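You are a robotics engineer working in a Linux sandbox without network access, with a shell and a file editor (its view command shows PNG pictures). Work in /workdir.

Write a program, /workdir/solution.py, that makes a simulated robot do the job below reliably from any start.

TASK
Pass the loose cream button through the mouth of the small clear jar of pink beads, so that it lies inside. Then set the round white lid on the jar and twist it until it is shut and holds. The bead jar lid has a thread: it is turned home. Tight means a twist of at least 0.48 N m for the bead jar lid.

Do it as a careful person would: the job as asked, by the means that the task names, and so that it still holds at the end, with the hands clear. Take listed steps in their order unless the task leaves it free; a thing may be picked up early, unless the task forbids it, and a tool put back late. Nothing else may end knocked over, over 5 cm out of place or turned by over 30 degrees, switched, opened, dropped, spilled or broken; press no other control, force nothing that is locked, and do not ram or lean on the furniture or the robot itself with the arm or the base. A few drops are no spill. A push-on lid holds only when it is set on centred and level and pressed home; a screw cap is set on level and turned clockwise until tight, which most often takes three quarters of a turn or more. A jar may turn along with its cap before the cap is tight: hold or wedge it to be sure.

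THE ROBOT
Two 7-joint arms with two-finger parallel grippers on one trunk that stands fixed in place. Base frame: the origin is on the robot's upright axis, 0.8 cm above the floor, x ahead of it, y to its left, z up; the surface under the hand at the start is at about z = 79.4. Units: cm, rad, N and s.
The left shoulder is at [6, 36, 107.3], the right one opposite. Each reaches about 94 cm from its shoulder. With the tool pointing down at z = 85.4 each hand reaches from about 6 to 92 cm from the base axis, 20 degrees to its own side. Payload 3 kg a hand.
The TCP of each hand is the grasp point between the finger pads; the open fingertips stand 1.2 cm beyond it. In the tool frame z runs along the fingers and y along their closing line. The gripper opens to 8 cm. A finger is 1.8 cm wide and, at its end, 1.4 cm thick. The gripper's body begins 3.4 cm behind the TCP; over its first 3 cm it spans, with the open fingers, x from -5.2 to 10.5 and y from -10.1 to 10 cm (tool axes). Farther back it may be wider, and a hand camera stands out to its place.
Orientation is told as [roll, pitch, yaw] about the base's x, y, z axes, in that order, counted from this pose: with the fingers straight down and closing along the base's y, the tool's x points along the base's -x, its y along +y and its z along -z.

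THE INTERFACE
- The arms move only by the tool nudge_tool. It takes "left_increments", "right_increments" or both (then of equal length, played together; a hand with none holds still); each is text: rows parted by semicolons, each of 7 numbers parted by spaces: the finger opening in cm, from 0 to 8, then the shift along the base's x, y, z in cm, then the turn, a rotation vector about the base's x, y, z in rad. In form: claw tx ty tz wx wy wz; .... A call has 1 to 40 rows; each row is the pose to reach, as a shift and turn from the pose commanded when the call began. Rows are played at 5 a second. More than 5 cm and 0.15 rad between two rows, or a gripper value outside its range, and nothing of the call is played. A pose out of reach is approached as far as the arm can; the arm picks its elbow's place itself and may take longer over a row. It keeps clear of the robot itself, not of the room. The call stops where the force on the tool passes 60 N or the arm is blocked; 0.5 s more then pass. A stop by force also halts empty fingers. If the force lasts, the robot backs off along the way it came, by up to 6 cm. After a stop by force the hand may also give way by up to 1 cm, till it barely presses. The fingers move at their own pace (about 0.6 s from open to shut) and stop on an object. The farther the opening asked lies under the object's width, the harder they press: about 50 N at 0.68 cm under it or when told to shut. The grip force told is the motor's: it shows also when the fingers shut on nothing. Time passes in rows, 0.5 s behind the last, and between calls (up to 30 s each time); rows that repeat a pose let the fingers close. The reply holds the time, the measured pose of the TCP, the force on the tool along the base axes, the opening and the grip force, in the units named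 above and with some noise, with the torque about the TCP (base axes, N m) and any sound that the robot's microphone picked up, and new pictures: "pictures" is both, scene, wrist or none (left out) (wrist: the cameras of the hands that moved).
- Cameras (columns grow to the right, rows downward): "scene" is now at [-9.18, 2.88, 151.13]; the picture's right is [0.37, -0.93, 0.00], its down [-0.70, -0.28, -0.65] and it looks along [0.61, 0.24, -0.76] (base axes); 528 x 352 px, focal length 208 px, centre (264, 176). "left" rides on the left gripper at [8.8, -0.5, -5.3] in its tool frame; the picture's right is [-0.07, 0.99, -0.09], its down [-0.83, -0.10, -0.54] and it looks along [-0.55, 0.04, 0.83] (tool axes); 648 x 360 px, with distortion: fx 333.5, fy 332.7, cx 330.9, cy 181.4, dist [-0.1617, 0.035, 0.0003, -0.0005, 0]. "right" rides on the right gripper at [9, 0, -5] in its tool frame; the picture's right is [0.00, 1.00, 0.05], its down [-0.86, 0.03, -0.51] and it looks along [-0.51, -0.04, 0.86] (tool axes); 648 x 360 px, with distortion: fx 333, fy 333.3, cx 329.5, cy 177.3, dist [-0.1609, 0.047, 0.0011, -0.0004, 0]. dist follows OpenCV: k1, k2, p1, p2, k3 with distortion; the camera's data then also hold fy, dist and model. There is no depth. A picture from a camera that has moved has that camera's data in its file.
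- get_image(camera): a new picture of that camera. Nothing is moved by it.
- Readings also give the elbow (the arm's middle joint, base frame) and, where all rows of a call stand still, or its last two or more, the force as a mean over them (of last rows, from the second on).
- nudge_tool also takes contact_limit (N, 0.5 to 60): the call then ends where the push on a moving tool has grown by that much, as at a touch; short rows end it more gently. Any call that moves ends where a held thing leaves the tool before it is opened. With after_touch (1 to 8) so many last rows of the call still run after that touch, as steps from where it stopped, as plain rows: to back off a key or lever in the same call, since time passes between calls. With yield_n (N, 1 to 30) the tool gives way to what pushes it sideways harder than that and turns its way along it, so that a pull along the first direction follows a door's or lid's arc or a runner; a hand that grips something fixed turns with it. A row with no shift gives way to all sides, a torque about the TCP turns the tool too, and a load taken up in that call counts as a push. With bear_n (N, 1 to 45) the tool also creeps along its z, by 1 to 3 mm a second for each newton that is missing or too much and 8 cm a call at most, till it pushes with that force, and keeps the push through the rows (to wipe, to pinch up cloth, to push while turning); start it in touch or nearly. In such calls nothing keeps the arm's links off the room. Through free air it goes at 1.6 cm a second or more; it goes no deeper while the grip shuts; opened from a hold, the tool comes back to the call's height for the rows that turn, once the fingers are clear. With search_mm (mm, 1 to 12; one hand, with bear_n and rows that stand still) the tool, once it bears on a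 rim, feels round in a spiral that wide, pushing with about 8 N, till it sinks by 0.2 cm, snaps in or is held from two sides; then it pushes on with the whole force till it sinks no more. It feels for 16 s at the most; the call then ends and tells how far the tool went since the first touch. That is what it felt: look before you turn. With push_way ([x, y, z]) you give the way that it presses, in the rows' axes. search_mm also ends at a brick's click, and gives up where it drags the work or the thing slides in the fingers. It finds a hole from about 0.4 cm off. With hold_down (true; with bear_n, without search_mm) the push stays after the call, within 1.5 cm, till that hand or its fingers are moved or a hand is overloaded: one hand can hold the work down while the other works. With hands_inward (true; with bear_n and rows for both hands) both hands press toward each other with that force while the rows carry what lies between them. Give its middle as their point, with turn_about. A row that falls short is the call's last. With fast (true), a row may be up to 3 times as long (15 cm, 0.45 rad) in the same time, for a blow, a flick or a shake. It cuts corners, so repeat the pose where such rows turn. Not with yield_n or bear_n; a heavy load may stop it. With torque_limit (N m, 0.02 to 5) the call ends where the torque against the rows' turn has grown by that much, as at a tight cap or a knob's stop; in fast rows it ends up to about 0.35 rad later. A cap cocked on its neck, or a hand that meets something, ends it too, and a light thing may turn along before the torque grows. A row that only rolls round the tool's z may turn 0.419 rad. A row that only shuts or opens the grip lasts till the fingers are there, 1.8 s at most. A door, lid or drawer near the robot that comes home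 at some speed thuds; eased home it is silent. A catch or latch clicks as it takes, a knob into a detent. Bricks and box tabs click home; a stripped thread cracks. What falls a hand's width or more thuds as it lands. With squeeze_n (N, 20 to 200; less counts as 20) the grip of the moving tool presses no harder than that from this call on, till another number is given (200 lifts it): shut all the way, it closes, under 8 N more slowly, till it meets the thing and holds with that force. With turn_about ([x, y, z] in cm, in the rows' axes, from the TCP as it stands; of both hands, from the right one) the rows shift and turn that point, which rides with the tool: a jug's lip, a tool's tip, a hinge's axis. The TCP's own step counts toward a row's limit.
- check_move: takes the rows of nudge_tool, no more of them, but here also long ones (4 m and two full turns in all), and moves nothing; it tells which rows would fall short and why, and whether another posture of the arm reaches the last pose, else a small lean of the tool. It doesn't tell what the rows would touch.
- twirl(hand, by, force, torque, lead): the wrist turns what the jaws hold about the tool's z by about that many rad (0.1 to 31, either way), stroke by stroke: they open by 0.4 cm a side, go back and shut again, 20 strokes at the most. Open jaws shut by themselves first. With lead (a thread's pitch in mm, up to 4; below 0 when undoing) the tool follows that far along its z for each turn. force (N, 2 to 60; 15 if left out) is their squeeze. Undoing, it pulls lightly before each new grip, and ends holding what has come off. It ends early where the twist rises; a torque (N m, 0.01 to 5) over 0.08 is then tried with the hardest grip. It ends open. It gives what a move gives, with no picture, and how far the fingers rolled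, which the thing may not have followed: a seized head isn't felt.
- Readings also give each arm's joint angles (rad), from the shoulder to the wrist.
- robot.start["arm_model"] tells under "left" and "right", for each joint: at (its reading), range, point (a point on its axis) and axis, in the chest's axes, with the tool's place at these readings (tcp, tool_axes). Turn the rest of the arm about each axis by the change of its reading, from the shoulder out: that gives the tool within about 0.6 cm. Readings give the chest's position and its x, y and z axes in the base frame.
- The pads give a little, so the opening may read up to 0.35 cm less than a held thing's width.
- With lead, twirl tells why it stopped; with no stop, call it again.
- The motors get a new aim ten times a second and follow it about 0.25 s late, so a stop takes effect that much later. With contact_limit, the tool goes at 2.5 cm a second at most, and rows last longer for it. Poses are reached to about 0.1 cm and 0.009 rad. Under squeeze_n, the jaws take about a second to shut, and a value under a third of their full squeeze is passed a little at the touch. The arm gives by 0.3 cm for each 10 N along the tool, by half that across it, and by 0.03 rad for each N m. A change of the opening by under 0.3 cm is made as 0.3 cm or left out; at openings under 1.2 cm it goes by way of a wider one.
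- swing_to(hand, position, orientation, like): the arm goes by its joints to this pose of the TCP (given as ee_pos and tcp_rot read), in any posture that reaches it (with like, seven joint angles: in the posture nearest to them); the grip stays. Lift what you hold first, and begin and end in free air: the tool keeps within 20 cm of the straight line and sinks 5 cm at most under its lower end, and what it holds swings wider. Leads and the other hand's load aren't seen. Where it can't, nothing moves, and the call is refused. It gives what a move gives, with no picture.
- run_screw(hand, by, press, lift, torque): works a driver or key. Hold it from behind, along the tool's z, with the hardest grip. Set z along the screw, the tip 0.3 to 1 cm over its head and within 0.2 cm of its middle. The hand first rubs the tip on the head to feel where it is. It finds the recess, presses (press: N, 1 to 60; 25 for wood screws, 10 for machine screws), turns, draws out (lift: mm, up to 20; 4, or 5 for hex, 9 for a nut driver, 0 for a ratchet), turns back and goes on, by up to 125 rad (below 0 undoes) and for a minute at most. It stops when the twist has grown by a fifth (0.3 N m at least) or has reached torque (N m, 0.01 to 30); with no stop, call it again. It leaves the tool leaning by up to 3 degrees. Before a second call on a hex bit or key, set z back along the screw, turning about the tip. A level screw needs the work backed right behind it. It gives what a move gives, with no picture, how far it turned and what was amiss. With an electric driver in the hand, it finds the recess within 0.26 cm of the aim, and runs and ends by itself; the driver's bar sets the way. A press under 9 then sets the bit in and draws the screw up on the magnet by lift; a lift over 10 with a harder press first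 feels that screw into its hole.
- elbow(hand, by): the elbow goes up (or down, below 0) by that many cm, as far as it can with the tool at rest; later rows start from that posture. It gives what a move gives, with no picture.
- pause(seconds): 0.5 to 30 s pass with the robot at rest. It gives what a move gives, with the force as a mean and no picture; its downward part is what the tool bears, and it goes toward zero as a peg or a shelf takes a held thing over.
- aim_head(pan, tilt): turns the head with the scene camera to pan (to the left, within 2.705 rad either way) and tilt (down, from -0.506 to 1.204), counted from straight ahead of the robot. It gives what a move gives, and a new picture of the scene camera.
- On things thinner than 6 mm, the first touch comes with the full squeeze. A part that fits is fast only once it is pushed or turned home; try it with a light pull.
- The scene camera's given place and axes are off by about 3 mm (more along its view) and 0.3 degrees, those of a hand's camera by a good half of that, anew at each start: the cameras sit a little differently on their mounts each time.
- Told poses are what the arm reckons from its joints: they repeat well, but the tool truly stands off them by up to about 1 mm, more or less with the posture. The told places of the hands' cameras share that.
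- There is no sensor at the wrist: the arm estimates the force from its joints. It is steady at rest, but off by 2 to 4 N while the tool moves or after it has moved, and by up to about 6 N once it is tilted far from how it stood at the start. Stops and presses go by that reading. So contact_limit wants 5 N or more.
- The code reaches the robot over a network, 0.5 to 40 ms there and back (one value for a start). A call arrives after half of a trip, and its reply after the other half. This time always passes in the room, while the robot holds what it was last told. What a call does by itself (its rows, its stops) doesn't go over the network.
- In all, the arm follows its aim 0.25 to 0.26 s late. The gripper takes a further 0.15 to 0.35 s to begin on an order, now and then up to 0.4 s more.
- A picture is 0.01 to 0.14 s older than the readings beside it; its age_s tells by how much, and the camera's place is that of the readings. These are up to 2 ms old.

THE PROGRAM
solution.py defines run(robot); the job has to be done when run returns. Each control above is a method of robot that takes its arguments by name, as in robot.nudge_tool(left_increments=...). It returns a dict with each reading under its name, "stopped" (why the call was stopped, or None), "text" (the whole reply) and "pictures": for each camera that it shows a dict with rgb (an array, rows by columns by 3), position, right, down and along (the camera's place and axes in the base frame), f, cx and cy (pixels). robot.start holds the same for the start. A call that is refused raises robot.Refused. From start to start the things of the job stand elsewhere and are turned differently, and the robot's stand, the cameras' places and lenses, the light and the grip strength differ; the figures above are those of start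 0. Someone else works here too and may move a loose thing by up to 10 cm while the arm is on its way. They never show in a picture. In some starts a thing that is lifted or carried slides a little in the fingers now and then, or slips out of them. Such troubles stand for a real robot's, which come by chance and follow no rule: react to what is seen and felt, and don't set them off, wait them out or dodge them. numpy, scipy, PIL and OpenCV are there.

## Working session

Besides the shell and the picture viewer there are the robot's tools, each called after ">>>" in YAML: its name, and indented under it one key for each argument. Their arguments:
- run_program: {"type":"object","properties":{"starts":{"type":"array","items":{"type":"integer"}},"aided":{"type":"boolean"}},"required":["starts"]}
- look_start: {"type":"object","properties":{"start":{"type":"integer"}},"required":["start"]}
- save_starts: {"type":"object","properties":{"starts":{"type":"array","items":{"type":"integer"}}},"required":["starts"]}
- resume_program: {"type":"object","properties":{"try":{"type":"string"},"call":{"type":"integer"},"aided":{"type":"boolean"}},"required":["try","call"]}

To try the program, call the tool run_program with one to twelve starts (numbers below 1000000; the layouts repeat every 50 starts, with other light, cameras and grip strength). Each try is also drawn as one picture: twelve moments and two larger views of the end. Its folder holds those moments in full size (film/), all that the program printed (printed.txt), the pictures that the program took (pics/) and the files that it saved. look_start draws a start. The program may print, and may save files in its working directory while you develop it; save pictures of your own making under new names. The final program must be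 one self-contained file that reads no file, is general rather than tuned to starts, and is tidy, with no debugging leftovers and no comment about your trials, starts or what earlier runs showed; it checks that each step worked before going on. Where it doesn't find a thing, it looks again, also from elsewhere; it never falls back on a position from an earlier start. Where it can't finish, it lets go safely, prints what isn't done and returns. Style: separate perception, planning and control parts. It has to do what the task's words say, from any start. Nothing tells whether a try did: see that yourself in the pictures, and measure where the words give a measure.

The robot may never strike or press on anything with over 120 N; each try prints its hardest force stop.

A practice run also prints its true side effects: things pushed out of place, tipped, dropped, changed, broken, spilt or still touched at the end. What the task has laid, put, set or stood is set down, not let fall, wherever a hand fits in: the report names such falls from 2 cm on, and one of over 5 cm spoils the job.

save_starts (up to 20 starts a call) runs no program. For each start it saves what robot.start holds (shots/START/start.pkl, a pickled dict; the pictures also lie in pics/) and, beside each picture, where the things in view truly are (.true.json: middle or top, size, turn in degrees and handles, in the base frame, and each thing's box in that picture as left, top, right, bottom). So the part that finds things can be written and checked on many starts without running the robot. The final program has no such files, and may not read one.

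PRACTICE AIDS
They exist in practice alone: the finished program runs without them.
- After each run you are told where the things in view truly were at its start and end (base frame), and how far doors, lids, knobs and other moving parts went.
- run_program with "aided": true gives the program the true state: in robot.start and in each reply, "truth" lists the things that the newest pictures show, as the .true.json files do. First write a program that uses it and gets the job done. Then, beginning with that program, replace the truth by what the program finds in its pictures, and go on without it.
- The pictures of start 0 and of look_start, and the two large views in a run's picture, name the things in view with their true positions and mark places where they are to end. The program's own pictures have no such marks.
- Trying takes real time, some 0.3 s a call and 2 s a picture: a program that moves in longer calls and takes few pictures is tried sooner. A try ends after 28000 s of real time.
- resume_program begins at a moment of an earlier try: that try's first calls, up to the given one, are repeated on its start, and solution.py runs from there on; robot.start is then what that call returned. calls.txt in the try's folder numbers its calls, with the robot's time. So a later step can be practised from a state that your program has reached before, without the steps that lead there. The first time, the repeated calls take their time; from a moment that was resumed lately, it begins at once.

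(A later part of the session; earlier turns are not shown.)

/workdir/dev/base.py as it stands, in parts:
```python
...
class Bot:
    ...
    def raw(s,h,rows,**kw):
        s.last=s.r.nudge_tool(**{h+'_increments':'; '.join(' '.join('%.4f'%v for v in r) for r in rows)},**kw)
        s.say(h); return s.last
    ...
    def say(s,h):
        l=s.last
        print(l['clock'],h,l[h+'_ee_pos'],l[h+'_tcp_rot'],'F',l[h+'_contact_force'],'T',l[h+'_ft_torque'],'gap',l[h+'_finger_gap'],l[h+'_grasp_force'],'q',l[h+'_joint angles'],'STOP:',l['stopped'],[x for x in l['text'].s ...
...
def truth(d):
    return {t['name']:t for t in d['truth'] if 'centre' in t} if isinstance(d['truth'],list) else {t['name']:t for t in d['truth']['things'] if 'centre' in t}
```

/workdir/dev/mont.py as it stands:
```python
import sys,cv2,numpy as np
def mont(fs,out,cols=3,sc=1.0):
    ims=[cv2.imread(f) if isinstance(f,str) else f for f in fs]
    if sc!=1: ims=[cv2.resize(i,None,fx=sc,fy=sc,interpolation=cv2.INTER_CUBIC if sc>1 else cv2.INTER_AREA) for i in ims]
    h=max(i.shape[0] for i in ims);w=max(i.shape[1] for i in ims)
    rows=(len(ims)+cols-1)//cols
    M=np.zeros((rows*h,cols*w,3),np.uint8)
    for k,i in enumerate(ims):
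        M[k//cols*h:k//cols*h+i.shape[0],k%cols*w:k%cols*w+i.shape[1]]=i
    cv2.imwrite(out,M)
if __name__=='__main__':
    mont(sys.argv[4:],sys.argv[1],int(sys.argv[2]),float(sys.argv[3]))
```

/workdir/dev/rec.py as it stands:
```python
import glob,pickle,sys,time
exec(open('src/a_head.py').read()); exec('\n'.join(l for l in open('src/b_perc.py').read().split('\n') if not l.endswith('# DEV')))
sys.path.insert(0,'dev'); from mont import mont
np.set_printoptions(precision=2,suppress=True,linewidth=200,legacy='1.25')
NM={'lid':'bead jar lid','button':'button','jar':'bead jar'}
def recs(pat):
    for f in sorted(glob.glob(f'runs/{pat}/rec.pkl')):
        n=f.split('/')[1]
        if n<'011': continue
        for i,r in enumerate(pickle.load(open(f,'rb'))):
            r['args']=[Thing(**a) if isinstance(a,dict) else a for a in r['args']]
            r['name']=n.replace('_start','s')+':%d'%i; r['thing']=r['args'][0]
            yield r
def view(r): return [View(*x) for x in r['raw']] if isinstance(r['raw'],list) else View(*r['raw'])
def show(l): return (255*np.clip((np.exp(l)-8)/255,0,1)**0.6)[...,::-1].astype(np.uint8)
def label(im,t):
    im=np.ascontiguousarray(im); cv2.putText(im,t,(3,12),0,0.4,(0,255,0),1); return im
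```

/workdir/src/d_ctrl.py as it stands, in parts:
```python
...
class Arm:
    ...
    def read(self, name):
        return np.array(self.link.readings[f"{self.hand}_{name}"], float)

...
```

>>> run_program:
  starts: [1,2,3,4,6,30]
  aided: true

```text
start 1: the program ran to its end; ended at 352 s after 236 calls; force stops 0; side effects: none; picture: runs/013_start1/film.png
truly, at the start (base frame, cm): button middle [62.2, -3.3, 71.1], turned 158.0 degrees; bead jar top [62.2, -8.4, 71.3], turned 126.0 degrees; bead jar middle [62.2, -8.4, 74.0], turned 126.0 degrees; bead jar lid middle [58.7, -20.1, 71.4], turned -87.0 degrees; stamp positioner lid middle [70.8, -43.4, 72.0], turned to -0.0 degrees (shut 0.0, open 174.0); round greeting stamp middle [71.3, -42.1, 71.6], turned 84.0 degrees; stamp positioner middle [71.6, -43.5, 71.4], turned -96.0 degrees; garden stamp case middle [80.3, 33.9, 71.4], turned -94.0 degrees; grid paper pad middle [80.9, -2.9, 71.3], turned -96.0 degrees; tea stamp case sleeve middle [89.4, 9.7, 72.8], turned to -0.0 degrees (shut 0.0, open 5.0); tea stamp case lid middle [89.3, 9.2, 72.6], turned to -0.0 degrees (shut 0.0, open 90.0); red ink pad lid middle [66.3, -57.6, 72.3], turned to -0.0 degrees (shut 0.0, open 118.0); tea stamp case spine middle [90.0, 15.8, 72.1], turned to -0.0 degrees (shut 0.0, open 90.0); tea stamp case middle [89.4, 9.6, 71.8], turned -96.0 degrees; red ink pad middle [66.4, -57.6, 71.5], turned -87.0 degrees
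truly, at the end (base frame, cm): button middle [62.2, -9.1, 73.8], turned 50.0 degrees; bead jar top [62.0, -8.7, 71.3], turned -18.0 degrees; bead jar middle [62.0, -8.7, 74.0], turned -18.0 degrees
truly, parts that move: stamp positioner lid turns from 0 (shut) to 174 (open) degrees: -0 at the start, -0 to -0 on the way, -0 at the end; tea stamp case sleeve turns from 0 (shut) to 5 (open) degrees: -0 at the start, -0 to -0 on the way, -0 at the end; tea stamp case lid turns from 0 (shut) to 90 (open) degrees: -0 at the start, -0 to -0 on the way, -0 at the end; red ink pad lid turns from 0 (shut) to 118 (open) degrees: -0 at the start, -0 to -0 on the way, -0 at the end; tea stamp case spine turns from 0 (shut) to 90 (open) degrees: -0 at the start, -0 to -0 on the way, -0 at the end; month stamp case spine turns from 0 (shut) to 90 (open) degrees: -0 at the start, -0 to -0 on the way, -0 at the end; month stamp case sleeve turns from 0 (shut) to 5 (open) degrees: 0 at the start, 0 to 0 on the way, 0 at the end; month stamp case lid turns from 0 (shut) to 90 (open) degrees: -0 at the start, -0 to -0 on the way, -0 at the end
, 0.3] z 71.19 71.52 [70.9, 71.2] [0.08 0.12]
   in place button [-0.18 -0.36]
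   mouth 0.47 [ 0.01 -0.01]
   locate jar err [ 0.13 -0.1 ] dia 5.3 [4.8, 4.8, 6.1] z 71.0 77.68 [70.9, 77.0] [0.08 0.12]
   in place jar [-0.19 -0.59]
   rim jar err [ 0.13 -0.1 ] dia 5.3 [4.8, 4.8, 6.1] z 71.0 77.02 [70.9, 77.0] 70.99701406010988
   button area 0.94
   inside: True
   ok: putting the button into the jar 103.3
   locate lid err [ 0.11 -0.18] dia 4.72 [4.9, 4.9, 1.1] z 71.0 72.22 [70.9, 72.0] [0.08 0.12]
   in place lid [-0.34 -0.02]
   mouth 0.45 [-0.02  0.06]
   locate jar err [ 0.07 -0.17] dia 4.87 [4.8, 4.8, 6.1] z 71.0 77.02 [70.9, 77.0] [0.08 0.12]
   hop [0. 0. 0.] [ 0.09 -0.01  0.13]
   hop [0.2 0.  0. ] [ 0.05 -0.    0.15]
   hop [0.1  0.17 0.  ] [-0.04  0.03  0.16]
   hop [-0.1   0.17  0.  ] [-0.04  0.03  0.14]
   hop [-0.2  0.   0. ] [0.09 0.03 0.14]
   hop [-0.1  -0.17  0.  ] [ 0.05 -0.01  0.15]
   hop [ 0.1  -0.17  0.  ] [ 0.   -0.02  0.15]
   hop [0.4 0.  0. ] [-0.01 -0.02  0.12]
   hop [0.32 0.24 0.  ] [0.05 0.   0.14]
   hop [0.12 0.38 0.  ] [ 0.03 -0.    0.16]
   hop [-0.12  0.38  0.  ] [0.01 0.04 0.17]
   hop [-0.32  0.24  0.  ] [ 0.03 -0.01  0.16]
   hop [-0.4  0.   0. ] [0.   0.01 0.16]
   hop [-0.32 -0.24  0.  ] [-0.04  0.01  0.15]
   hop [-0.12 -0.38  0.  ] [ 0.07 -0.    0.16]
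   hop [ 0.12 -0.38  0.  ] [-0.    0.01  0.17]
   hop [ 0.32 -0.24  0.  ] [-0.    0.06  0.16]
   lid below rim 0.5
   ok: setting the lid on the jar 222.2
   stroke [ 0.06  0.03 -0.07] [ 2.9 -0.2 14.7] [ 0.02 -0.21  0.26]
Setback in turning the lid home: the right hand falls short of its goal
   stroke [ 0.24 -0.13 -0.08] [ 3.8 -0.2 14.3] [-0.26 -0.17  0.24]
   stroke [0.12 0.   0.03] [-2.4  1.7 16.6] [ 0.5  -0.1   0.08]
   lid below rim 0.78
   ok: turning the lid home 283.6
   locate lid err [ 0.1  -0.11] dia 4.72 [4.9, 4.9, 1.1] z 76.24 77.36 [76.2, 77.3] [0.08 0.12]
   plan 1.96 left SideGrasp(yaw=1.5707963267948966, lean=1.12, short=0.5, z=74.49995) SideGrasp(yaw=1.5707963267948966, lean=-0.8, short=0.25, z=77.24995)
   in place lid [-0.07  0.09]
   twist 0.03 [0.06 0.3 ] [0.9 3.  1.6] 4.67 4.76
   twist 0.06 [0.03 0.23] [0.4 2.4 1.6] 4.67 4.76
   twist 0.09 [0.02 0.15] [0.2 2.6 1.5] 4.67 4.76
   twist 0.12 [0.19 0.37] [0.3 3.2 1.9] 4.67 4.76
   twist 0.15 [0.89 0.79] [-0.2  3.8  2.4] 4.67 4.76
   twist 0.162 [0.97 0.95] [0.  3.8 2.3] 4.67 4.76
The lid is tightened with 0.95 N m.
   ok: tightening the lid 341.5
   ok: taking the hands away 351.5
The job is done.

start 2: the program ran to its end; ended at 277 s after 153 calls; force stops 0; side effects: none; picture: runs/013_start2/film.png
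truly, at the start (base frame, cm): button middle [65.8, 27.2, 82.2], turned 150.0 degrees; bead jar top [66.7, 5.7, 82.4], turned -29.0 degrees; bead jar middle [66.7, 5.7, 85.5], turned -29.0 degrees; tumbler middle [53.6, 21.9, 86.6], turned -18.0 degrees; bead jar lid middle [59.8, -15.4, 82.6], turned -113.0 degrees
truly, at the end (base frame, cm): button middle [66.4, 5.7, 85.5], turned 58.0 degrees; bead jar top [66.9, 5.6, 82.4], turned 137.0 degrees; bead jar middle [66.9, 5.6, 85.5], turned 137.0 degrees
truly, parts that move: red ink pad lid turns from 0 (shut) to 118 (open) degrees: -0 at the start, -0 to -0 on the way, -0 at the end; stamp positioner lid turns from 0 (shut) to 174 (open) degrees: -0 at the start, -0 to -0 on the way, -0 at the end; tea stamp case lid turns from 0 (shut) to 90 (open) degrees: -0 at the start, -0 to -0 on the way, -0 at the end; tea stamp case sleeve turns from 0 (shut) to 5 (open) degrees: -0 at the start, -0 to -0 on the way, -0 at the end; month stamp case spine turns from 0 (shut) to 90 (open) degrees: -0 at the start, -0 to -0 on the way, -0 at the end; month stamp case lid turns from 0 (shut) to 90 (open) degrees: -0 at the start, -0 to -0 on the way, -0 at the end; tea stamp case spine turns from 0 (shut) to 90 (open) degrees: -0 at the start, -0 to -0 on the way, -0 at the end; month stamp case sleeve turns from 0 (shut) to 5 (open) degrees: 0 at the start, 0 to 0 on the way, 0 at the end
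   survey 81.87 [('button', array([65.8, 27.4])), ('lid', array([ 59.66, -15.15])), ('jar', array([66.78,  6.02])), ('glass', array([53.6, 22. ]))]
   mouth 0.49 [0.06 0.07]
   mouth 0.51 [0.03 0.14]
   locate jar err [ 0.02 -0.06] dia 5.3 [5.6, 5.6, 7.1] z 81.87 88.55 [82.0, 89.1] [0.11 0.11]
   locate button err [0.   0.04] dia 2.24 [2.4, 2.3, 0.4] z 81.87 82.2 [82.0, 82.4] [0.11 0.11]
   in place button [0.12 0.08]
   mouth 0.52 [ 0.06 -0.11]
   locate jar err [ 0.01 -0.08] dia 5.3 [5.6, 5.6, 7.1] z 82.04 88.72 [82.0, 89.1] [0.11 0.11]
   in place jar [0.06 0.37]
   rim jar err [0.01 0.02] dia 5.3 [5.6, 5.6, 7.1] z 82.04 89.12 [82.0, 89.1] 82.03999999999999
   button area 0.95
   inside: True
   ok: putting the button into the jar 100.4
   locate lid err [-0.09  0.01] dia 5.58 [5.6, 5.6, 1.3] z 82.04 83.26 [82.0, 83.3] [-0.02 -0.01]
   in place lid [-0.04 -0.04]
   mouth 0.48 [-0.01  0.02]
   locate jar err [0.03 0.01] dia 5.63 [5.6, 5.6, 7.1] z 82.04 89.12 [82.0, 89.1] [-0.02 -0.01]
   hop [0. 0. 0.] [ 0.02  0.01 -0.59]
   lid below rim 0.62
   ok: setting the lid on the jar 157.6
   stroke [ 0.12  0.   -0.14] [-0.6 -0.7 14.6] [-0.4   0.15  0.4 ]
   stroke [ 0.09 -0.09 -0.14] [ 2.1 -2.7 15.3] [-0.27  0.04  0.32]
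Setback in turning the lid home: the right hand falls short of its goal
   stroke [-0.03  0.    0.02] [ 1.5 -0.7 15.2] [-0.71 -0.08  0.06]
Setback in turning the lid home: the right hand falls short of its goal
   stroke [0.07 0.1  0.01] [-0.3  1.1 15.4] [-0.01 -0.42  0.27]
Setback in turning the lid home: the right hand falls short of its goal
   stroke [0.02 0.01 0.  ] [ 2.5  0.4 14.5] [-0.11 -0.11  0.33]
Setback in turning the lid home: the right hand falls short of its goal
   stroke [ 0.12 -0.04 -0.01] [ 2.5  0.1 13. ] [-0.43 -0.32  0.32]
Setback in turning the lid home: the right hand falls short of its goal
   ok: taking the hands away 277.1
Not done: turning the lid home, tightening the lid

start 3: the program ran to its end; ended at 278 s after 166 calls; force stops 0; side effects: none; picture: runs/013_start3/film.png
truly, at the start (base frame, cm): button middle [27.7, 22.0, 80.5], turned 26.0 degrees; bead jar top [27.2, -2.5, 80.8], turned -83.0 degrees; bead jar middle [27.2, -2.5, 83.8], turned -83.0 degrees; bead jar lid middle [39.6, -27.5, 81.0], turned -123.0 degrees; garden stamp case middle [65.8, 33.2, 80.9], turned -94.0 degrees; tea stamp case spine middle [76.8, 12.7, 81.8], turned to -0.0 degrees (shut 0.0, open 90.0); tea stamp case sleeve middle [76.1, 5.7, 82.5], turned to -0.0 degrees (shut 0.0, open 5.0); tea stamp case lid middle [76.1, 5.2, 82.3], turned to -0.0 degrees (shut 0.0, open 90.0); tea stamp case middle [76.1, 5.6, 81.4], turned -96.0 degrees; garden stamp case spine middle [66.4, 41.2, 80.7], turned to 90.0 degrees (shut 0.0, open 90.0); grid paper pad middle [66.5, -8.4, 80.8], turned -96.0 degrees; month stamp case spine middle [73.7, -18.8, 81.8], turned to -0.0 degrees (shut 0.0, open 90.0); moth stamp middle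 [83.8, 32.8, 80.7], turned -98.0 degrees; December stamp middle [71.7, -10.1, 81.5], turned -137.0 degrees; round greeting stamp middle [55.7, -52.7, 81.1], turned 84.0 degrees; sailboat stamp middle [73.4, -11.8, 82.1], turned 43.0 degrees
truly, at the end (base frame, cm): bead jar top [27.5, -2.1, 80.8], turned -105.0 degrees; bead jar middle [27.5, -2.1, 83.8], turned -105.0 degrees; bead jar lid middle [27.5, -2.1, 87.0], turned -84.0 degrees; grid paper pad middle [66.5, -8.4, 80.8], turned -96.0 degrees; tumbler middle [43.7, 44.5, 85.5], turned 115.0 degrees
truly, parts that move: tea stamp case spine turns from 0 (shut) to 90 (open) degrees: -0 at the start, -0 to -0 on the way, -0 at the end; tea stamp case sleeve turns from 0 (shut) to 5 (open) degrees: -0 at the start, -0 to -0 on the way, -0 at the end; tea stamp case lid turns from 0 (shut) to 90 (open) degrees: -0 at the start, -0 to -0 on the way, -0 at the end; garden stamp case spine turns from 0 (shut) to 90 (open) degrees: 90 at the start, 90 to 90 on the way, 90 at the end; month stamp case spine turns from 0 (shut) to 90 (open) degrees: -0 at the start, -0 to -0 on the way, -0 at the end; stamp positioner lid turns from 0 (shut) to 174 (open) degrees: -0 at the start, -0 to -0 on the way, -0 at the end; red ink pad lid turns from 0 (shut) to 118 (open) degrees: -0 at the start, -0 to -0 on the way, -0 at the end; garden stamp case sleeve turns from 0 (shut) to 5 (open) degrees: -0 at the start, -0 to -0 on the way, -0 at the end
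: the left hand falls short of its goal
   mouth 0.49 [ 0.03 -0.08]
   locate jar err [0.01 0.06] dia 5.3 [5.5, 5.4, 6.9] z 80.91 87.59 [80.3, 87.3] [ 0.16 -0.02]
   locate button err [-0.07  0.05] dia 2.13 [2.3, 2.3, 0.4] z 80.91 81.24 [80.3, 80.7] [ 0.16 -0.02]
   in place button [-0.33  0.09]
   mouth 0.5 [ 0.06 -0.05]
   locate jar err [0.03 0.08] dia 5.3 [5.5, 5.4, 6.9] z 80.38 87.06 [80.3, 87.3] [ 0.16 -0.02]
   in place jar [0.13 0.01]
   rim jar err [0.03 0.08] dia 5.3 [5.5, 5.4, 6.9] z 80.38 87.27 [80.3, 87.3] 80.38
   button area 1.03
   inside: True
   ok: putting the button into the jar 124.9
   locate lid err [ 0.01 -0.  ] dia 5.67 [5.5, 5.5, 1.3] z 80.38 81.6 [80.3, 81.6] [-0.04 -0.23]
   in place lid [ 0.27 -0.18]
   mouth 0.46 [0.11 0.02]
   locate jar err [0.05 0.06] dia 5.54 [5.5, 5.4, 6.9] z 80.38 87.27 [80.3, 87.3] [-0.04 -0.23]
   hop [0. 0. 0.] [ 0.02  0.02 -0.59]
   lid below rim 0.61
   ok: setting the lid on the jar 181.9
   stroke [ 0.06  0.   -0.16] [ 0.8 -0.3 13.9] [ 0.01 -0.27  0.09]
   stroke [ 0.07  0.04 -0.13] [ 0.3 -1.2 16.7] [0.3  0.09 0.  ]
   lid below rim 0.89
   ok: turning the lid home 224.7
   locate lid err [0.01 0.02] dia 5.71 [5.5, 5.5, 1.3] z 86.38 87.65 [86.4, 87.6] [-0.04 -0.23]
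   check: left hand would fall short: row 5, 6, 7, 8 (row 5: joint 4 at its end (1 is at the shoulder); short by 2.5 cm and 0.105 rad; another posture of the arm reaches 
   plan 1.28 left SideGrasp(yaw=1.5707963267948966, lean=1.22, short=0.5, z=84.71289999999999) SideGrasp(yaw=1.8707963267948966, lean=-0.8, short=0.25, z=87.46289999999999)
   in place lid [-0.02  0.3 ]
Setback in tightening the lid: stopped in row 2 (right hand): the force on the tool changed by as much as was asked (hand on the other arm); the commanded pose now lies on the row's line, as far along as the tool got
Setback in tightening the lid: the left hand falls short of its goal
Setback in tightening the lid: the left hand falls short of its goal
Setback in tightening the lid: the left hand falls short of its goal
Setback in tightening the lid: the left hand falls short of its goal
Setback in taking the hands away: the left hand falls short of its goal
Setback in taking the hands away: the left hand falls short of its goal
Setback in taking the hands away: the left hand falls short of its goal
Setback in taking the hands away: the left hand falls short of its goal
Setback in taking the hands away: the left hand falls short of its goal
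Not done: tightening the lid

start 4: the program ran to its end; ended at 287 s after 169 calls; force stops 0; side effects: bead jar tipped; bead jar on the floor; bead jar/cap on the floor; button on the floor; bead jar was pushed out of place; picture: runs/013_start4/film.png
truly, at the start (base frame, cm): button middle [48.4, -22.2, 81.5], turned 174.0 degrees; bead jar top [42.4, -18.5, 81.7], turned 55.0 degrees; bead jar middle [42.4, -18.5, 84.8], turned 55.0 degrees; bead jar lid middle [35.0, -52.6, 81.9], turned -100.0 degrees; tumbler middle [63.4, -18.8, 86.0], turned 55.0 degrees
truly, at the end (base frame, cm): button middle [36.3, -2.5, 1.4], turned -70.0 degrees; bead jar top [36.4, -1.5, 7.8], turned 33.0 degrees; bead jar middle [36.4, -1.5, 4.7], turned 33.0 degrees
truly, parts that move: month stamp case spine turns from 0 (shut) to 90 (open) degrees: -0 at the start, -0 to -0 on the way, -0 at the end; month stamp case lid turns from 0 (shut) to 90 (open) degrees: -0 at the start, -0 to -0 on the way, -0 at the end; tea stamp case lid turns from 0 (shut) to 90 (open) degrees: -0 at the start, -0 to -0 on the way, -0 at the end; tea stamp case sleeve turns from 0 (shut) to 5 (open) degrees: -0 at the start, -0 to -0 on the way, -0 at the end; month stamp case sleeve turns from 0 (shut) to 5 (open) degrees: 0 at the start, 0 to 0 on the way, 0 at the end; stamp positioner lid turns from 0 (shut) to 174 (open) degrees: -0 at the start, -0 to -0 on the way, -0 at the end; red ink pad lid turns from 0 (shut) to 118 (open) degrees: -0 at the start, -0 to -0 on the way, -0 at the end
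   survey 81.06 [('button', array([ 48.25, -21.92])), ('lid', array([ 34.84, -52.11])), ('jar', array([ 42.38, -18.13])), ('glass', array([ 63.2, -18.6]))]
   mouth 0.42 [-0.06 -0.11]
   mouth 0.43 [ 0.08 -0.04]
   locate jar err [-0.06  0.04] dia 5.3 [5.5, 5.5, 7.0] z 81.06 87.73 [81.3, 88.3] [-0.08  0.25]
   locate button err [-0.02  0.03] dia 2.25 [2.3, 2.3, 0.4] z 81.06 81.39 [81.3, 81.7] [-0.08  0.25]
   in place button [-0.02  0.2 ]
   !! 79.0 ['stopped in row 6 (right hand): the held thing left the tool; the commanded pose is now the measured one']
Setback in putting the button into the jar: stopped in row 6 (right hand): the held thing left the tool; the commanded pose is now the measured one
   mouth 0.44 [-0.08 -0.21]
   locate jar err [-0.07  0.01] dia 5.3 [5.5, 5.5, 7.0] z 81.43 88.11 [81.3, 88.3] [-0.08  0.25]
   locate button err [-0.08  0.08] dia 2.19 [2.3, 2.3, 0.4] z 81.43 81.77 [81.3, 81.7] [-0.08  0.25]
   in place button [-0.32  0.17]
   mouth 0.43 [-0.06 -0.19]
   locate jar err [-0.06  0.  ] dia 5.3 [5.5, 5.5, 7.0] z 81.38 88.06 [81.3, 88.3] [-0.08  0.25]
   in place jar [0.04 0.43]
   rim jar err [-0.06  0.  ] dia 5.3 [5.5, 5.5, 7.0] z 81.38 88.31 [81.3, 88.3] 81.38196982459876
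   button area 0.96
   inside: True
   ok: putting the button into the jar 137.7
   locate lid err [0.01 0.03] dia 5.47 [5.5, 5.5, 1.3] z 81.38 82.6 [81.3, 82.6] [-0.08  0.25]
   in place lid [-0.17  0.29]
   mouth 0.41 [-0.06 -0.19]
   locate jar err [-0.04 -0.01] dia 5.52 [5.5, 5.5, 7.0] z 81.38 88.31 [81.3, 88.3] [-0.08  0.25]
   hop [0. 0. 0.] [-0.03 -0.02 -0.56]
   lid below rim 0.64
   ok: setting the lid on the jar 181.6
   stroke [ 0.03  0.06 -0.15] [ 0.8  1.9 14.9] [0.37 0.14 0.03]
   stroke [ 0.02  0.07 -0.18] [ 0.9  1.  13.1] [-0.28  0.1   0.01]
   lid below rim 0.93
   ok: turning the lid home 224.2
   locate lid err [-0.05  0.05] dia 5.42 [5.5, 5.5, 1.3] z 87.38 88.65 [87.3, 88.6] [-0.08  0.25]
   plan 1.83 left SideGrasp(yaw=1.5707963267948966, lean=1.22, short=0.5, z=85.7152) SideGrasp(yaw=1.5707963267948966, lean=-0.8, short=0.25, z=88.4652)
   in place lid [-0.04  0.04]
   twist 0.03 [0.47 0.47] [ 1.5  5.1 -1. ] 5.35 5.39
   twist 0.042 [0.58 0.58] [ 0.7  5.9 -0.7] 5.35 5.39
   twist 0.054 [0.81 0.74] [ 2.1  4.7 -0.9] 5.35 5.39
   twist 0.066 [0.84 0.83] [ 2.2  4.8 -0.6] 5.35 5.39
The lid is tightened with 0.83 N m.
   ok: tightening the lid 276.5
   !! 281.3 ['heard: thud']
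   ok: taking the hands away 286.6
The job is done.

start 6: the program ran to its end; ended at 96 s after 68 calls; force stops 0; side effects: none; picture: runs/013_start6/film.png
truly, at the start (base frame, cm): button middle [50.6, -6.0, 79.9], turned 55.0 degrees; bead jar top [51.5, -0.1, 80.1], turned 58.0 degrees; bead jar middle [51.5, -0.1, 83.1], turned 58.0 degrees; tumbler middle [62.4, -24.9, 84.7], turned 102.0 degrees; bead jar lid middle [53.6, -15.9, 80.3], turned -90.0 degrees; stamp positioner lid middle [80.5, -44.7, 80.9], turned to -0.0 degrees (shut 0.0, open 174.0); round greeting stamp middle [80.9, -43.1, 80.4], turned 91.0 degrees; stamp positioner middle [81.4, -44.7, 80.3], turned -89.0 degrees; garden stamp case middle [80.4, 43.3, 80.3], turned -87.0 degrees; grid paper pad middle [86.2, 2.1, 80.1], turned -89.0 degrees; red ink pad lid middle [77.4, -61.3, 81.3], turned to -0.0 degrees (shut 0.0, open 118.0); red ink pad middle [77.5, -61.3, 80.4], turned -80.0 degrees; tea stamp case sleeve middle [94.0, 17.3, 81.8], turned to -0.0 degrees (shut 0.0, open 5.0); tea stamp case lid middle [94.0, 16.8, 81.6], turned to -0.0 degrees (shut 0.0, open 90.0); tea stamp case spine middle [93.8, 24.3, 81.1], turned to -0.0 degrees (shut 0.0, open 90.0)
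truly, at the end (base frame, cm): button middle [50.6, -6.0, 79.9], turned 55.0 degrees; bead jar top [51.5, -0.1, 80.1], turned 58.0 degrees; bead jar middle [51.5, -0.1, 83.1], turned 58.0 degrees
truly, parts that move: stamp positioner lid turns from 0 (shut) to 174 (open) degrees: -0 at the start, -0 to -0 on the way, -0 at the end; red ink pad lid turns from 0 (shut) to 118 (open) degrees: -0 at the start, -0 to -0 on the way, -0 at the end; tea stamp case sleeve turns from 0 (shut) to 5 (open) degrees: -0 at the start, -0 to -0 on the way, -0 at the end; tea stamp case lid turns from 0 (shut) to 90 (open) degrees: -0 at the start, -0 to -0 on the way, -0 at the end; tea stamp case spine turns from 0 (shut) to 90 (open) degrees: -0 at the start, -0 to -0 on the way, -0 at the end; month stamp case spine turns from 0 (shut) to 90 (open) degrees: -0 at the start, -0 to -0 on the way, -0 at the end; month stamp case sleeve turns from 0 (shut) to 5 (open) degrees: 0 at the start, 0 to 0 on the way, 0 at the end
   survey 79.5 [('button', array([50.56, -5.9 ])), ('lid', array([ 53.45, -15.71])), ('jar', array([51.66, -0.1 ])), ('glass', array([ 62.4, -25. ]))]
   mouth 0.5 [ 0.16 -0.04]
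   mouth 0.58 [ 0.07 -0.06]
   locate jar err [ 0.09 -0.01] dia 5.3 [5.5, 5.4, 6.9] z 79.5 86.18 [79.7, 86.6] [-0.04 -0.06]
   locate button err [0.04 0.03] dia 2.22 [2.3, 2.2, 0.4] z 79.5 79.83 [79.7, 80.0] [-0.04 -0.06]
Setback in putting the button into the jar: there is no way to grip the button
   mouth 0.59 [ 0.07 -0.03]
   locate jar err [ 0.08 -0.02] dia 5.3 [5.5, 5.4, 6.9] z 79.5 86.18 [79.7, 86.6] [-0.04 -0.06]
   locate button err [0.04 0.02] dia 2.21 [2.3, 2.2, 0.4] z 79.5 79.83 [79.7, 80.0] [-0.04 -0.06]
Setback in putting the button into the jar: there is no way to grip the button
   mouth 0.58 [ 0.05 -0.05]
   locate jar err [ 0.07 -0.02] dia 5.3 [5.5, 5.4, 6.9] z 79.5 86.18 [79.7, 86.6] [-0.04 -0.06]
   locate button err [0.03 0.02] dia 2.21 [2.3, 2.2, 0.4] z 79.5 79.83 [79.7, 80.0] [-0.04 -0.06]
Setback in putting the button into the jar: there is no way to grip the button
   mouth 0.58 [ 0.07 -0.05]
   locate jar err [ 0.09 -0.03] dia 5.3 [5.5, 5.4, 6.9] z 79.5 86.18 [79.7, 86.6] [-0.04 -0.06]
   locate button err [0.05 0.02] dia 2.21 [2.3, 2.2, 0.4] z 79.5 79.83 [79.7, 80.0] [-0.04 -0.06]
Setback in putting the button into the jar: there is no way to grip the button
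   mouth 0.58 [ 0.09 -0.06]
   locate jar err [ 0.1  -0.03] dia 5.3 [5.5, 5.4, 6.9] z 79.5 86.18 [79.7, 86.6] [-0.04 -0.06]
   locate button err [0.04 0.03] dia 2.21 [2.3, 2.2, 0.4] z 79.5 79.83 [79.7, 80.0] [-0.04 -0.06]
Setback in putting the button into the jar: there is no way to grip the button
   ok: taking the hands away 96.2
Not done: putting the button into the jar, setting the lid on the jar, turning the lid home, tightening the lid

start 30: the program ran to its end; ended at 260 s after 155 calls; force stops 0; side effects: none; picture: runs/013_start30/film.png
truly, at the start (base frame, cm): button middle [56.9, 16.9, 82.6], turned -148.0 degrees; bead jar top [64.6, 26.5, 82.8], turned 47.0 degrees; bead jar middle [64.6, 26.5, 86.0], turned 47.0 degrees; bead jar lid middle [55.8, -10.7, 83.1], turned -141.0 degrees; tumbler middle [51.5, 36.5, 87.7], turned -42.0 degrees; grid paper pad middle [88.4, 6.3, 82.8], turned -91.0 degrees; round greeting stamp middle [80.7, -41.8, 83.2], turned 83.0 degrees; stamp positioner lid middle [80.0, -43.4, 83.6], turned to -0.0 degrees (shut 0.0, open 174.0); month stamp case spine middle [96.6, -3.8, 83.9], turned to -0.0 degrees (shut 0.0, open 90.0); stamp positioner middle [80.9, -43.5, 83.0], turned -97.0 degrees; sailboat stamp middle [95.7, 3.4, 84.2], turned 48.0 degrees
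truly, at the end (base frame, cm): bead jar top [62.7, 26.4, 82.8], turned 29.0 degrees; bead jar middle [62.7, 26.4, 86.0], turned 29.0 degrees
truly, parts that move: stamp positioner lid turns from 0 (shut) to 174 (open) degrees: -0 at the start, -0 to -0 on the way, -0 at the end; month stamp case spine turns from 0 (shut) to 90 (open) degrees: -0 at the start, -0 to -0 on the way, -0 at the end; red ink pad lid turns from 0 (shut) to 118 (open) degrees: -0 at the start, -0 to -0 on the way, -0 at the end; blue ink pad lid turns from 0 (shut) to 118 (open) degrees: -0 at the start, -0 to -0 on the way, -0 at the end; garden stamp case spine turns from 0 (shut) to 90 (open) degrees: 90 at the start, 90 to 90 on the way, 90 at the end; tea stamp case sleeve turns from 0 (shut) to 5 (open) degrees: -0 at the start, -0 to -0 on the way, -0 at the end; tea stamp case lid turns from 0 (shut) to 90 (open) degrees: -0 at the start, -0 to -0 on the way, -0 at the end; garden stamp case sleeve turns from 0 (shut) to 5 (open) degrees: -0 at the start, -0 to -0 on the way, -0 at the end
   survey 82.53 [('button', array([56.67, 16.8 ])), ('lid', array([ 55.59, -10.68])), ('jar', array([64.36, 26.44])), ('glass', array([51.4, 36.4]))]
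   mouth 0.39 [-0.16  0.06]
   mouth 0.44 [-0.04 -0.05]
   locate jar err [0.01 0.01] dia 5.3 [5.6, 5.6, 7.1] z 82.53 89.21 [82.4, 89.5] [-0.02 -0.07]
   locate button err [-0.07  0.01] dia 2.24 [2.4, 2.3, 0.4] z 82.53 82.86 [82.4, 82.8] [-0.02 -0.07]
   in place button [-0.18 -0.04]
   mouth 0.42 [-0.03  0.03]
   locate jar err [0.03 0.01] dia 5.3 [5.6, 5.6, 7.1] z 82.45 89.13 [82.4, 89.5] [-0.02 -0.07]
   in place jar [0.05 0.41]
   rim jar err [0.03 0.01] dia 5.3 [5.6, 5.6, 7.1] z 82.45 89.55 [82.4, 89.5] 82.45
   button area 0.88
   inside: True
   ok: putting the button into the jar 100.2
   locate lid err [0.01 0.02] dia 5.58 [5.6, 5.6, 1.3] z 82.45 83.67 [82.4, 83.7] [-0.02 -0.07]
   in place lid [-0.16  0.03]
   mouth 0.4 [0.01 0.02]
   locate jar err [ 0.04 -0.01] dia 5.62 [5.6, 5.6, 7.1] z 82.45 89.55 [82.4, 89.5] [-0.02 -0.07]
   hop [0. 0. 0.] [ 0.06 -0.01 -0.58]
   lid below rim 0.65
   ok: setting the lid on the jar 142.4
   stroke [ 0.01 -0.01 -0.14] [ 1.9 -1.6 14.7] [-0.02  0.48  0.14]
   stroke [ 0.04  0.01 -0.19] [ 0.4 -3.3 14.8] [-0.2   0.24  0.18]
   lid below rim 0.94
   ok: turning the lid home 181.5
   locate lid err [0.   0.02] dia 5.51 [5.6, 5.6, 1.3] z 88.61 89.9 [88.6, 89.9] [-0.02 -0.07]
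   plan -0.16 right SideGrasp(yaw=-2.0207963267948967, lean=1.22, short=0.5, z=86.9537) SideGrasp(yaw=-2.3207963267948966, lean=-0.8, short=0.25, z=89.7037)
   in place lid [ 0.03 -0.07]
   twist 0.03 [0.08 0.08] [ 1.2 -1.3  0.1] 5.47 5.54
   twist 0.06 [0.07 0.07] [ 1.2 -1.2  0.2] 5.47 5.54
   twist 0.09 [0.14 0.15] [ 0.9 -1.   0.2] 5.47 5.54
   twist 0.12 [0.1  0.21] [ 0.8 -1.   0.1] 5.47 5.54
   twist 0.15 [0.06 0.2 ] [ 1.  -1.1  0.3] 5.47 5.54
   twist 0.18 [0.05 0.15] [ 1.6 -1.6  0.5] 5.47 5.54
   twist 0.21 [0.   0.16] [ 0.9 -1.2  0.5] 5.47 5.54
   twist 0.24 [0.05 0.12] [ 1.6 -1.2  0.5] 5.47 5.54
   twist 0.27 [0.2  0.23] [ 1.  -0.6  0.7] 5.47 5.54
   twist 0.3 [0.43 0.39] [ 1.1 -1.2  0.6] 5.49 5.54
   twist 0.312 [0.61 0.59] [-1.1 -1.5  0.6] 5.49 5.54
   twist 0.324 [0.72 0.86] [-1.1 -1.7  0.4] 5.47 5.54
   twist 0.336 [0.85 0.98] [-1.7 -1.8  0.5] 5.5 5.54
The lid is tightened with 0.85 N m.
   ok: tightening the lid 248.7
   ok: taking the hands away 260.3
The job is done.
```

View /workdir/runs/013_start4/film.png

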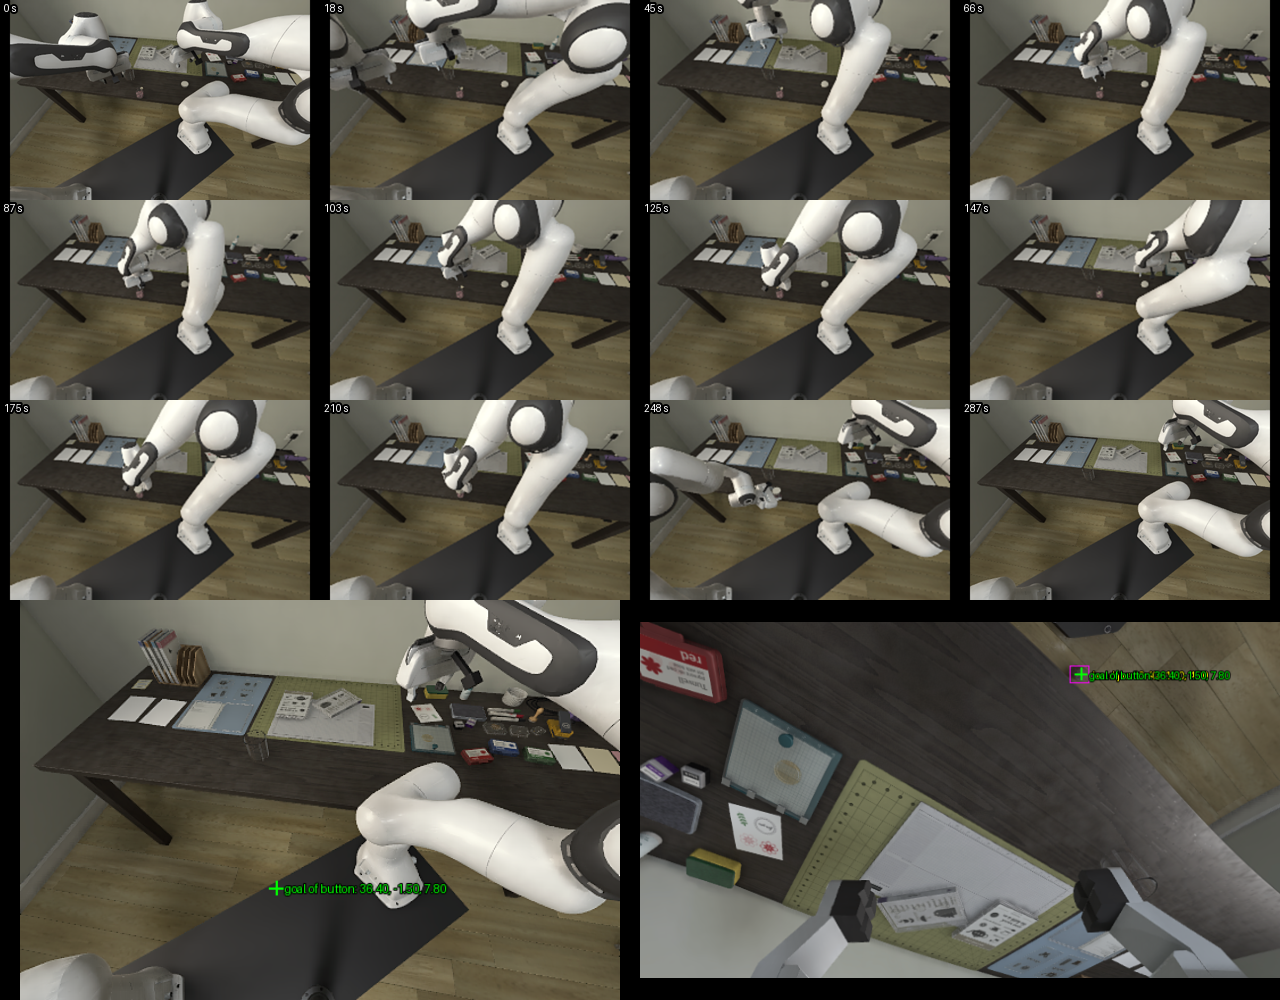

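```bash
cd /workdir && tail -16 runs/013_start4/calls.txt | tr '\n' ';'; ls runs/013_start4/film; head -8 runs/013_start3/printed.txt | cut -c1-200; head -4 runs/013_start1/printed.txt | cut -c1-200
```

```text
154 262.6 s nudge_tool;155 263.3 s nudge_tool;156 264.0 s nudge_tool;157 264.8 s nudge_tool;158 266.3 s nudge_tool;159 267.6 s nudge_tool;160 268.9 s nudge_tool;161 270.3 s nudge_tool;162 271.6 s nudge_tool;163 273.1 s nudge_tool;164 274.1 s nudge_tool;165 275.6 s nudge_tool;166 276.5 s nudge_tool;167 281.3 s nudge_tool;168 282.3 s nudge_tool;169 286.6 s nudge_tool;00_0s.png
01_18s.png
02_45s.png
03_66s.png
04_87s.png
05_103s.png
06_125s.png
07_147s.png
08_175s.png
09_210s.png
10_248s.png
11_287s.png
   survey 80.91 [('button', array([27.74, 22.03])), ('lid', array([ 39.46, -27.61])), ('jar', array([27.14, -2.46])), ('glass', array([43.8, 44.6]))]
   mouth 0.45 [ 0.03 -0.01]
   mouth 0.59 [ 0.06 -0.04]
   locate jar err [-0.02  0.05] dia 5.3 [5.5, 5.4, 6.9] z 80.91 87.59 [80.3, 87.3] [ 0.16 -0.02]
   locate button err [-0.04  0.08] dia 2.17 [2.3, 2.3, 0.4] z 80.91 81.24 [80.3, 80.7] [ 0.16 -0.02]
   in place button None
Setback in putting the button into the jar: the button is not under the fingers
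Setback in putting the button into the jar: the left hand falls short of its goal
   survey 71.19 [('button', array([62.1, -3.3])), ('lid', array([ 58.58, -19.97])), ('jar', array([62.26, -8.51]))]
   mouth 0.33 [-0.02  0.07]
   mouth 0.42 [-0.04 -0.04]
   locate jar err [ 0.12 -0.14] dia 5.3 [4.8, 4.8, 6.1] z 71.19 77.87 [70.9, 77.0] [0.08 0.12]
```

```bash
cd /workdir && cat dev/base.py > solution.py && cat >> solution.py <<'E'
def run(robot):
    b=Bot(robot)
    b.say('left'); b.say('right')
    for c in ['left','right']:
        r=robot.get_image(camera=c); T=truth(r)
        print('   ',[(n,T[n]['centre'],T[n]['tilt']) for n in ['bead jar','bead jar lid'] if n in T])
E
```

```text
(no output)
```

>>> resume_program:
  try: "013_start4"
  call: 165
  aided: true

```text
start 4: the program ran to its end; ended at 276 s after 2 calls; force stops 0; side effects: the hand isn't clear of bead jar; picture: runs/014_start4/film.png
truly, at the start (base frame, cm): button middle [48.4, -22.2, 81.5], turned 174.0 degrees; bead jar top [42.4, -18.5, 81.7], turned 55.0 degrees; bead jar middle [42.4, -18.5, 84.8], turned 55.0 degrees; bead jar lid middle [35.0, -52.6, 81.9], turned -100.0 degrees; tumbler middle [63.4, -18.8, 86.0], turned 55.0 degrees
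truly, at the end (base frame, cm): button middle [43.9, -15.8, 84.6], turned 175.0 degrees; bead jar top [43.6, -16.3, 81.7], turned 46.0 degrees; bead jar middle [43.6, -16.3, 84.8], turned 46.0 degrees; bead jar lid middle [43.6, -16.3, 88.0], turned -58.0 degrees; tumbler middle [63.4, -18.8, 86.0], turned 55.0 degrees; grid paper pad middle [70.1, -53.1, 81.7], turned -129.0 degrees; large saying stamp middle [81.3, -44.7, 82.4], turned -129.0 degrees
truly, parts that move: month stamp case spine turns from 0 (shut) to 90 (open) degrees: -0 at the start, -0 to -0 on the way, -0 at the end; month stamp case lid turns from 0 (shut) to 90 (open) degrees: -0 at the start, -0 to -0 on the way, -0 at the end; tea stamp case lid turns from 0 (shut) to 90 (open) degrees: -0 at the start, -0 to -0 on the way, -0 at the end; tea stamp case sleeve turns from 0 (shut) to 5 (open) degrees: -0 at the start, -0 to -0 on the way, -0 at the end; tea stamp case spine turns from 0 (shut) to 90 (open) degrees: -0 at the start, -0 to -0 on the way, -0 at the end; stamp positioner lid turns from 0 (shut) to 174 (open) degrees: -0 at the start, -0 to -0 on the way, -0 at the end; red ink pad lid turns from 0 (shut) to 118 (open) degrees: -0 at the start, -0 to -0 on the way, -0 at the end
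275.6 left [42.35, -16.2, 85.76] [0.002, 1.218, 1.578] F [0.9, -0.2, -1.0] T [0.15, -0.12, -0.38] gap 7.94 0.1 q [0.651, 0.536, 0.183, 2.117, 2.161, 0.822, 0.374] STOP: None []
275.6 right [44.08, -23.63, 90.44] [0.002, -0.806, 1.819] F [0.7, -0.9, -1.1] T [0.12, 0.08, -0.19] gap 7.98 0.1 q [1.531, -1.141, -1.712, 2.635, -0.565, 0.759, -1.414] STOP: None []
    [('bead jar', [43.6, -16.3, 84.8], 0), ('bead jar lid', [43.6, -16.3, 88.0], 0)]
    [('bead jar', [43.6, -16.3, 84.8], 0), ('bead jar lid', [43.6, -16.3, 88.0], 0)]
```

```bash
cd /workdir && ls runs/014_start4/pics | tail; python dev/mont.py view/a.png 2 1 $(ls runs/014_start4/pics/*left.png | tail -1) $(ls runs/014_start4/pics/*right.png | tail -1); python - <<'E'
exec(open('dev/rec.py').read())
for p in ['013_start4','013_start30']:
    print([(r['name'].split(':')[1],r['truth']['bead jar']['centre'][:2]) for r in recs(p) if r['f']=='fit_outline' or r['f']=='shows_in_place'])
im=cv2.imread('view/a.png'); cv2.imwrite('view/a.png',(255*(im/255)**0.55).astype(np.uint8))
E
```

```text
198_left.json
198_left.png
199_right.json
199_right.png
[('4', [42.4, -18.5]), ('6', [42.4, -18.5]), ('8', [42.4, -18.5]), ('9', [42.4, -18.5]), ('11', [42.4, -18.5]), ('14', [42.4, -18.5]), ('15', [42.4, -18.5]), ('17', [42.4, -18.5]), ('18', [42.4, -18.5]), ('21', [42.4, -18.5]), ('22', [42.4, -18.5]), ('24', [42.4, -18.5]), ('28', [42.4, -16.7]), ('29', [42.4, -16.7])]
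[('4', [64.6, 26.5]), ('6', [64.6, 26.5]), ('8', [64.6, 26.5]), ('9', [64.6, 26.5]), ('11', [64.6, 26.5]), ('12', [64.6, 26.5]), ('15', [64.6, 26.5]), ('16', [64.6, 26.5]), ('18', [64.6, 26.5]), ('21', [63.8, 25.9]), ('22', [63.8, 25.9])]
```

View /workdir/view/a.png

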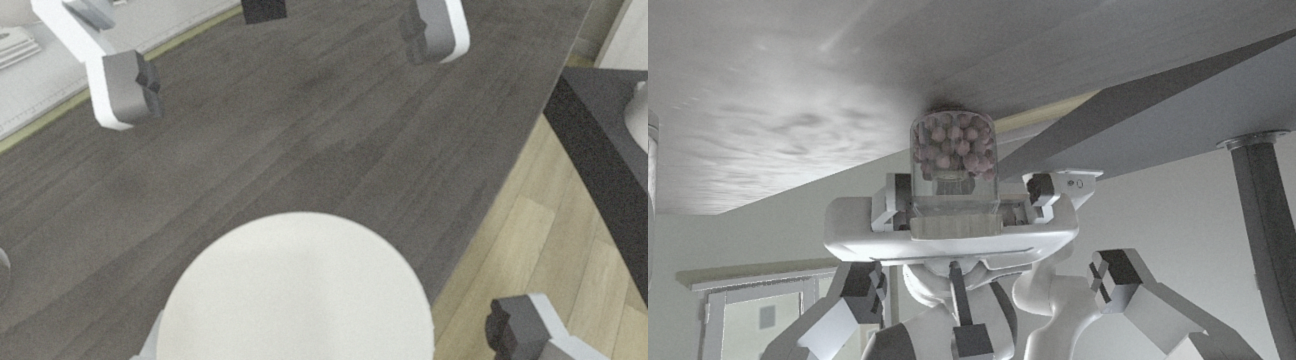

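```bash
cd /workdir && cat dev/base.py > solution.py && cat >> solution.py <<'E'
def run(robot):
    b=Bot(robot); b.say=lambda h:None
    def st(tag):
        l=b.last
        r=robot.get_image(camera='right'); T=truth(r); j=T['bead jar']
        print(tag,l['clock'],l['left_ee_pos'],l['left_contact_force'],l['left_finger_gap'],l['left_grasp_force'],j['centre'],j['tilt'],j['yaw'],l['stopped'])
    st('start')
    for g in [5.4,5.75,6.1,6.5]:
        b.raw('left',[[g,0,0,0,0,0,0]]*3); st('open %.1f'%g)
    for k in range(2):
        b.last=robot.pause(seconds=3); st('wait')
    for g in [7,8]:
        b.raw('left',[[g,0,0,0,0,0,0]]*3); st('open %.1f'%g)
    for k in range(4):
        b.raw('left',[[8,0,0.25,0,0,0,0],[8,0,0.5,0,0,0,0]]); st('back')
E
```

```text
(no output)
```

>>> resume_program:
  try: "013_start4"
  call: 164
  aided: true

```text
start 4: the program ran to its end; ended at 293 s after 25 calls; force stops 0; side effects: the hand isn't clear of bead jar/cap; picture: runs/015_start4/film.png
truly, at the start (base frame, cm): button middle [48.4, -22.2, 81.5], turned 174.0 degrees; bead jar top [42.4, -18.5, 81.7], turned 55.0 degrees; bead jar middle [42.4, -18.5, 84.8], turned 55.0 degrees; bead jar lid middle [35.0, -52.6, 81.9], turned -100.0 degrees; tumbler middle [63.4, -18.8, 86.0], turned 55.0 degrees
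truly, at the end (base frame, cm): button middle [42.9, -16.2, 84.6], turned -179.0 degrees; bead jar top [42.5, -16.5, 81.7], turned 51.0 degrees; bead jar middle [42.5, -16.5, 84.8], turned 51.0 degrees; bead jar lid middle [42.5, -16.5, 88.0], turned -53.0 degrees; tumbler middle [63.4, -18.8, 86.0], turned 55.0 degrees; grid paper pad middle [70.1, -53.1, 81.7], turned -129.0 degrees
truly, parts that move: month stamp case spine turns from 0 (shut) to 90 (open) degrees: -0 at the start, -0 to -0 on the way, -0 at the end; month stamp case lid turns from 0 (shut) to 90 (open) degrees: -0 at the start, -0 to -0 on the way, -0 at the end; tea stamp case lid turns from 0 (shut) to 90 (open) degrees: -0 at the start, -0 to -0 on the way, -0 at the end; tea stamp case sleeve turns from 0 (shut) to 5 (open) degrees: -0 at the start, -0 to -0 on the way, -0 at the end; tea stamp case spine turns from 0 (shut) to 90 (open) degrees: -0 at the start, -0 to -0 on the way, -0 at the end; stamp positioner lid turns from 0 (shut) to 174 (open) degrees: -0 at the start, -0 to -0 on the way, -0 at the end; red ink pad lid turns from 0 (shut) to 118 (open) degrees: -0 at the start, -0 to -0 on the way, -0 at the end
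start 274.1 [42.34, -16.19, 85.77] [0.3, 1.4, 0.2] 5.35 55.1 [42.4, -16.8, 84.8] 0 57.0 None
open 5.4 275.7 [42.34, -16.2, 85.79] [-0.3, 0.5, 0.4] 5.46 16.8 [42.4, -16.5, 84.8] 0 51.0 None
open 5.8 276.9 [42.34, -16.2, 85.79] [-0.2, 0.5, 0.3] 5.77 0.1 [42.5, -16.5, 84.8] 0 51.0 None
open 6.1 278.1 [42.34, -16.2, 85.79] [-0.2, 0.5, 0.2] 6.05 0.1 [42.5, -16.5, 84.8] 0 51.0 None
open 6.5 279.4 [42.34, -16.2, 85.79] [-0.1, 0.5, 0.3] 6.47 0.0 [42.5, -16.5, 84.8] 0 51.0 None
wait 283.0 [42.34, -16.2, 85.79] [-0.1, 0.4, 0.2] 6.47 0.0 [42.5, -16.5, 84.8] 0 51.0 None
wait 286.6 [42.34, -16.2, 85.79] [-0.2, 0.5, 0.2] 6.47 0.0 [42.5, -16.5, 84.8] 0 51.0 None
open 7.0 288.0 [42.34, -16.2, 85.79] [-0.2, 0.5, 0.1] 6.96 0.2 [42.5, -16.5, 84.8] 0 51.0 None
open 8.0 289.5 [42.34, -16.2, 85.79] [-0.2, 0.5, 0.1] 7.94 0.1 [42.5, -16.5, 84.8] 0 51.0 None
back 290.5 [42.36, -15.68, 85.81] [1.5, 1.1, -1.5] 7.94 0.0 [42.5, -16.5, 84.8] 0 51.0 None
back 291.5 [42.34, -15.16, 85.8] [-0.1, 0.3, -0.4] 7.94 0.0 [42.5, -16.5, 84.8] 0 51.0 None
back 292.4 [42.4, -14.61, 85.7] [0.8, 0.6, -0.9] 7.94 0.1 [42.5, -16.5, 84.8] 0 51.0 None
back 293.4 [42.35, -14.15, 85.75] [0.2, -0.1, -0.2] 7.94 0.1 [42.5, -16.5, 84.8] 0 51.0 None
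```

```bash
cd /workdir && cat dev/base.py > solution.py && cat >> solution.py <<'E'
def run(robot):
    b=Bot(robot); b.say=lambda h:None
    def st(tag):
        l=b.last
        r=robot.get_image(camera='right'); T=truth(r); j=T['bead jar']
        print(tag,l['clock'],l['left_ee_pos'],l['left_contact_force'],l['left_finger_gap'],l['left_grasp_force'],j['centre'],j['tilt'],j['yaw'],l['stopped'])
    st('start')
    b.raw('left',[[8,0,0,0,0,0,0]]*3); st('open')
    for k in range(2):
        b.raw('left',[[8,-0.25,0,0,0,0,0],[8,-0.5,0,0,0,0,0]]); st('aside')
    for k in range(2):
        b.raw('left',[[8,0,0.25,0,0,0,0],[8,0,0.5,0,0,0,0]]); st('back')
    for k in range(2):
        b.raw('left',[[8,0,0,0.25,0,0,0],[8,0,0,0.5,0,0,0]]); st('up')
    for k in range(2):
        b.last=robot.pause(seconds=10); st('wait')
E
```

```text
(no output)
```

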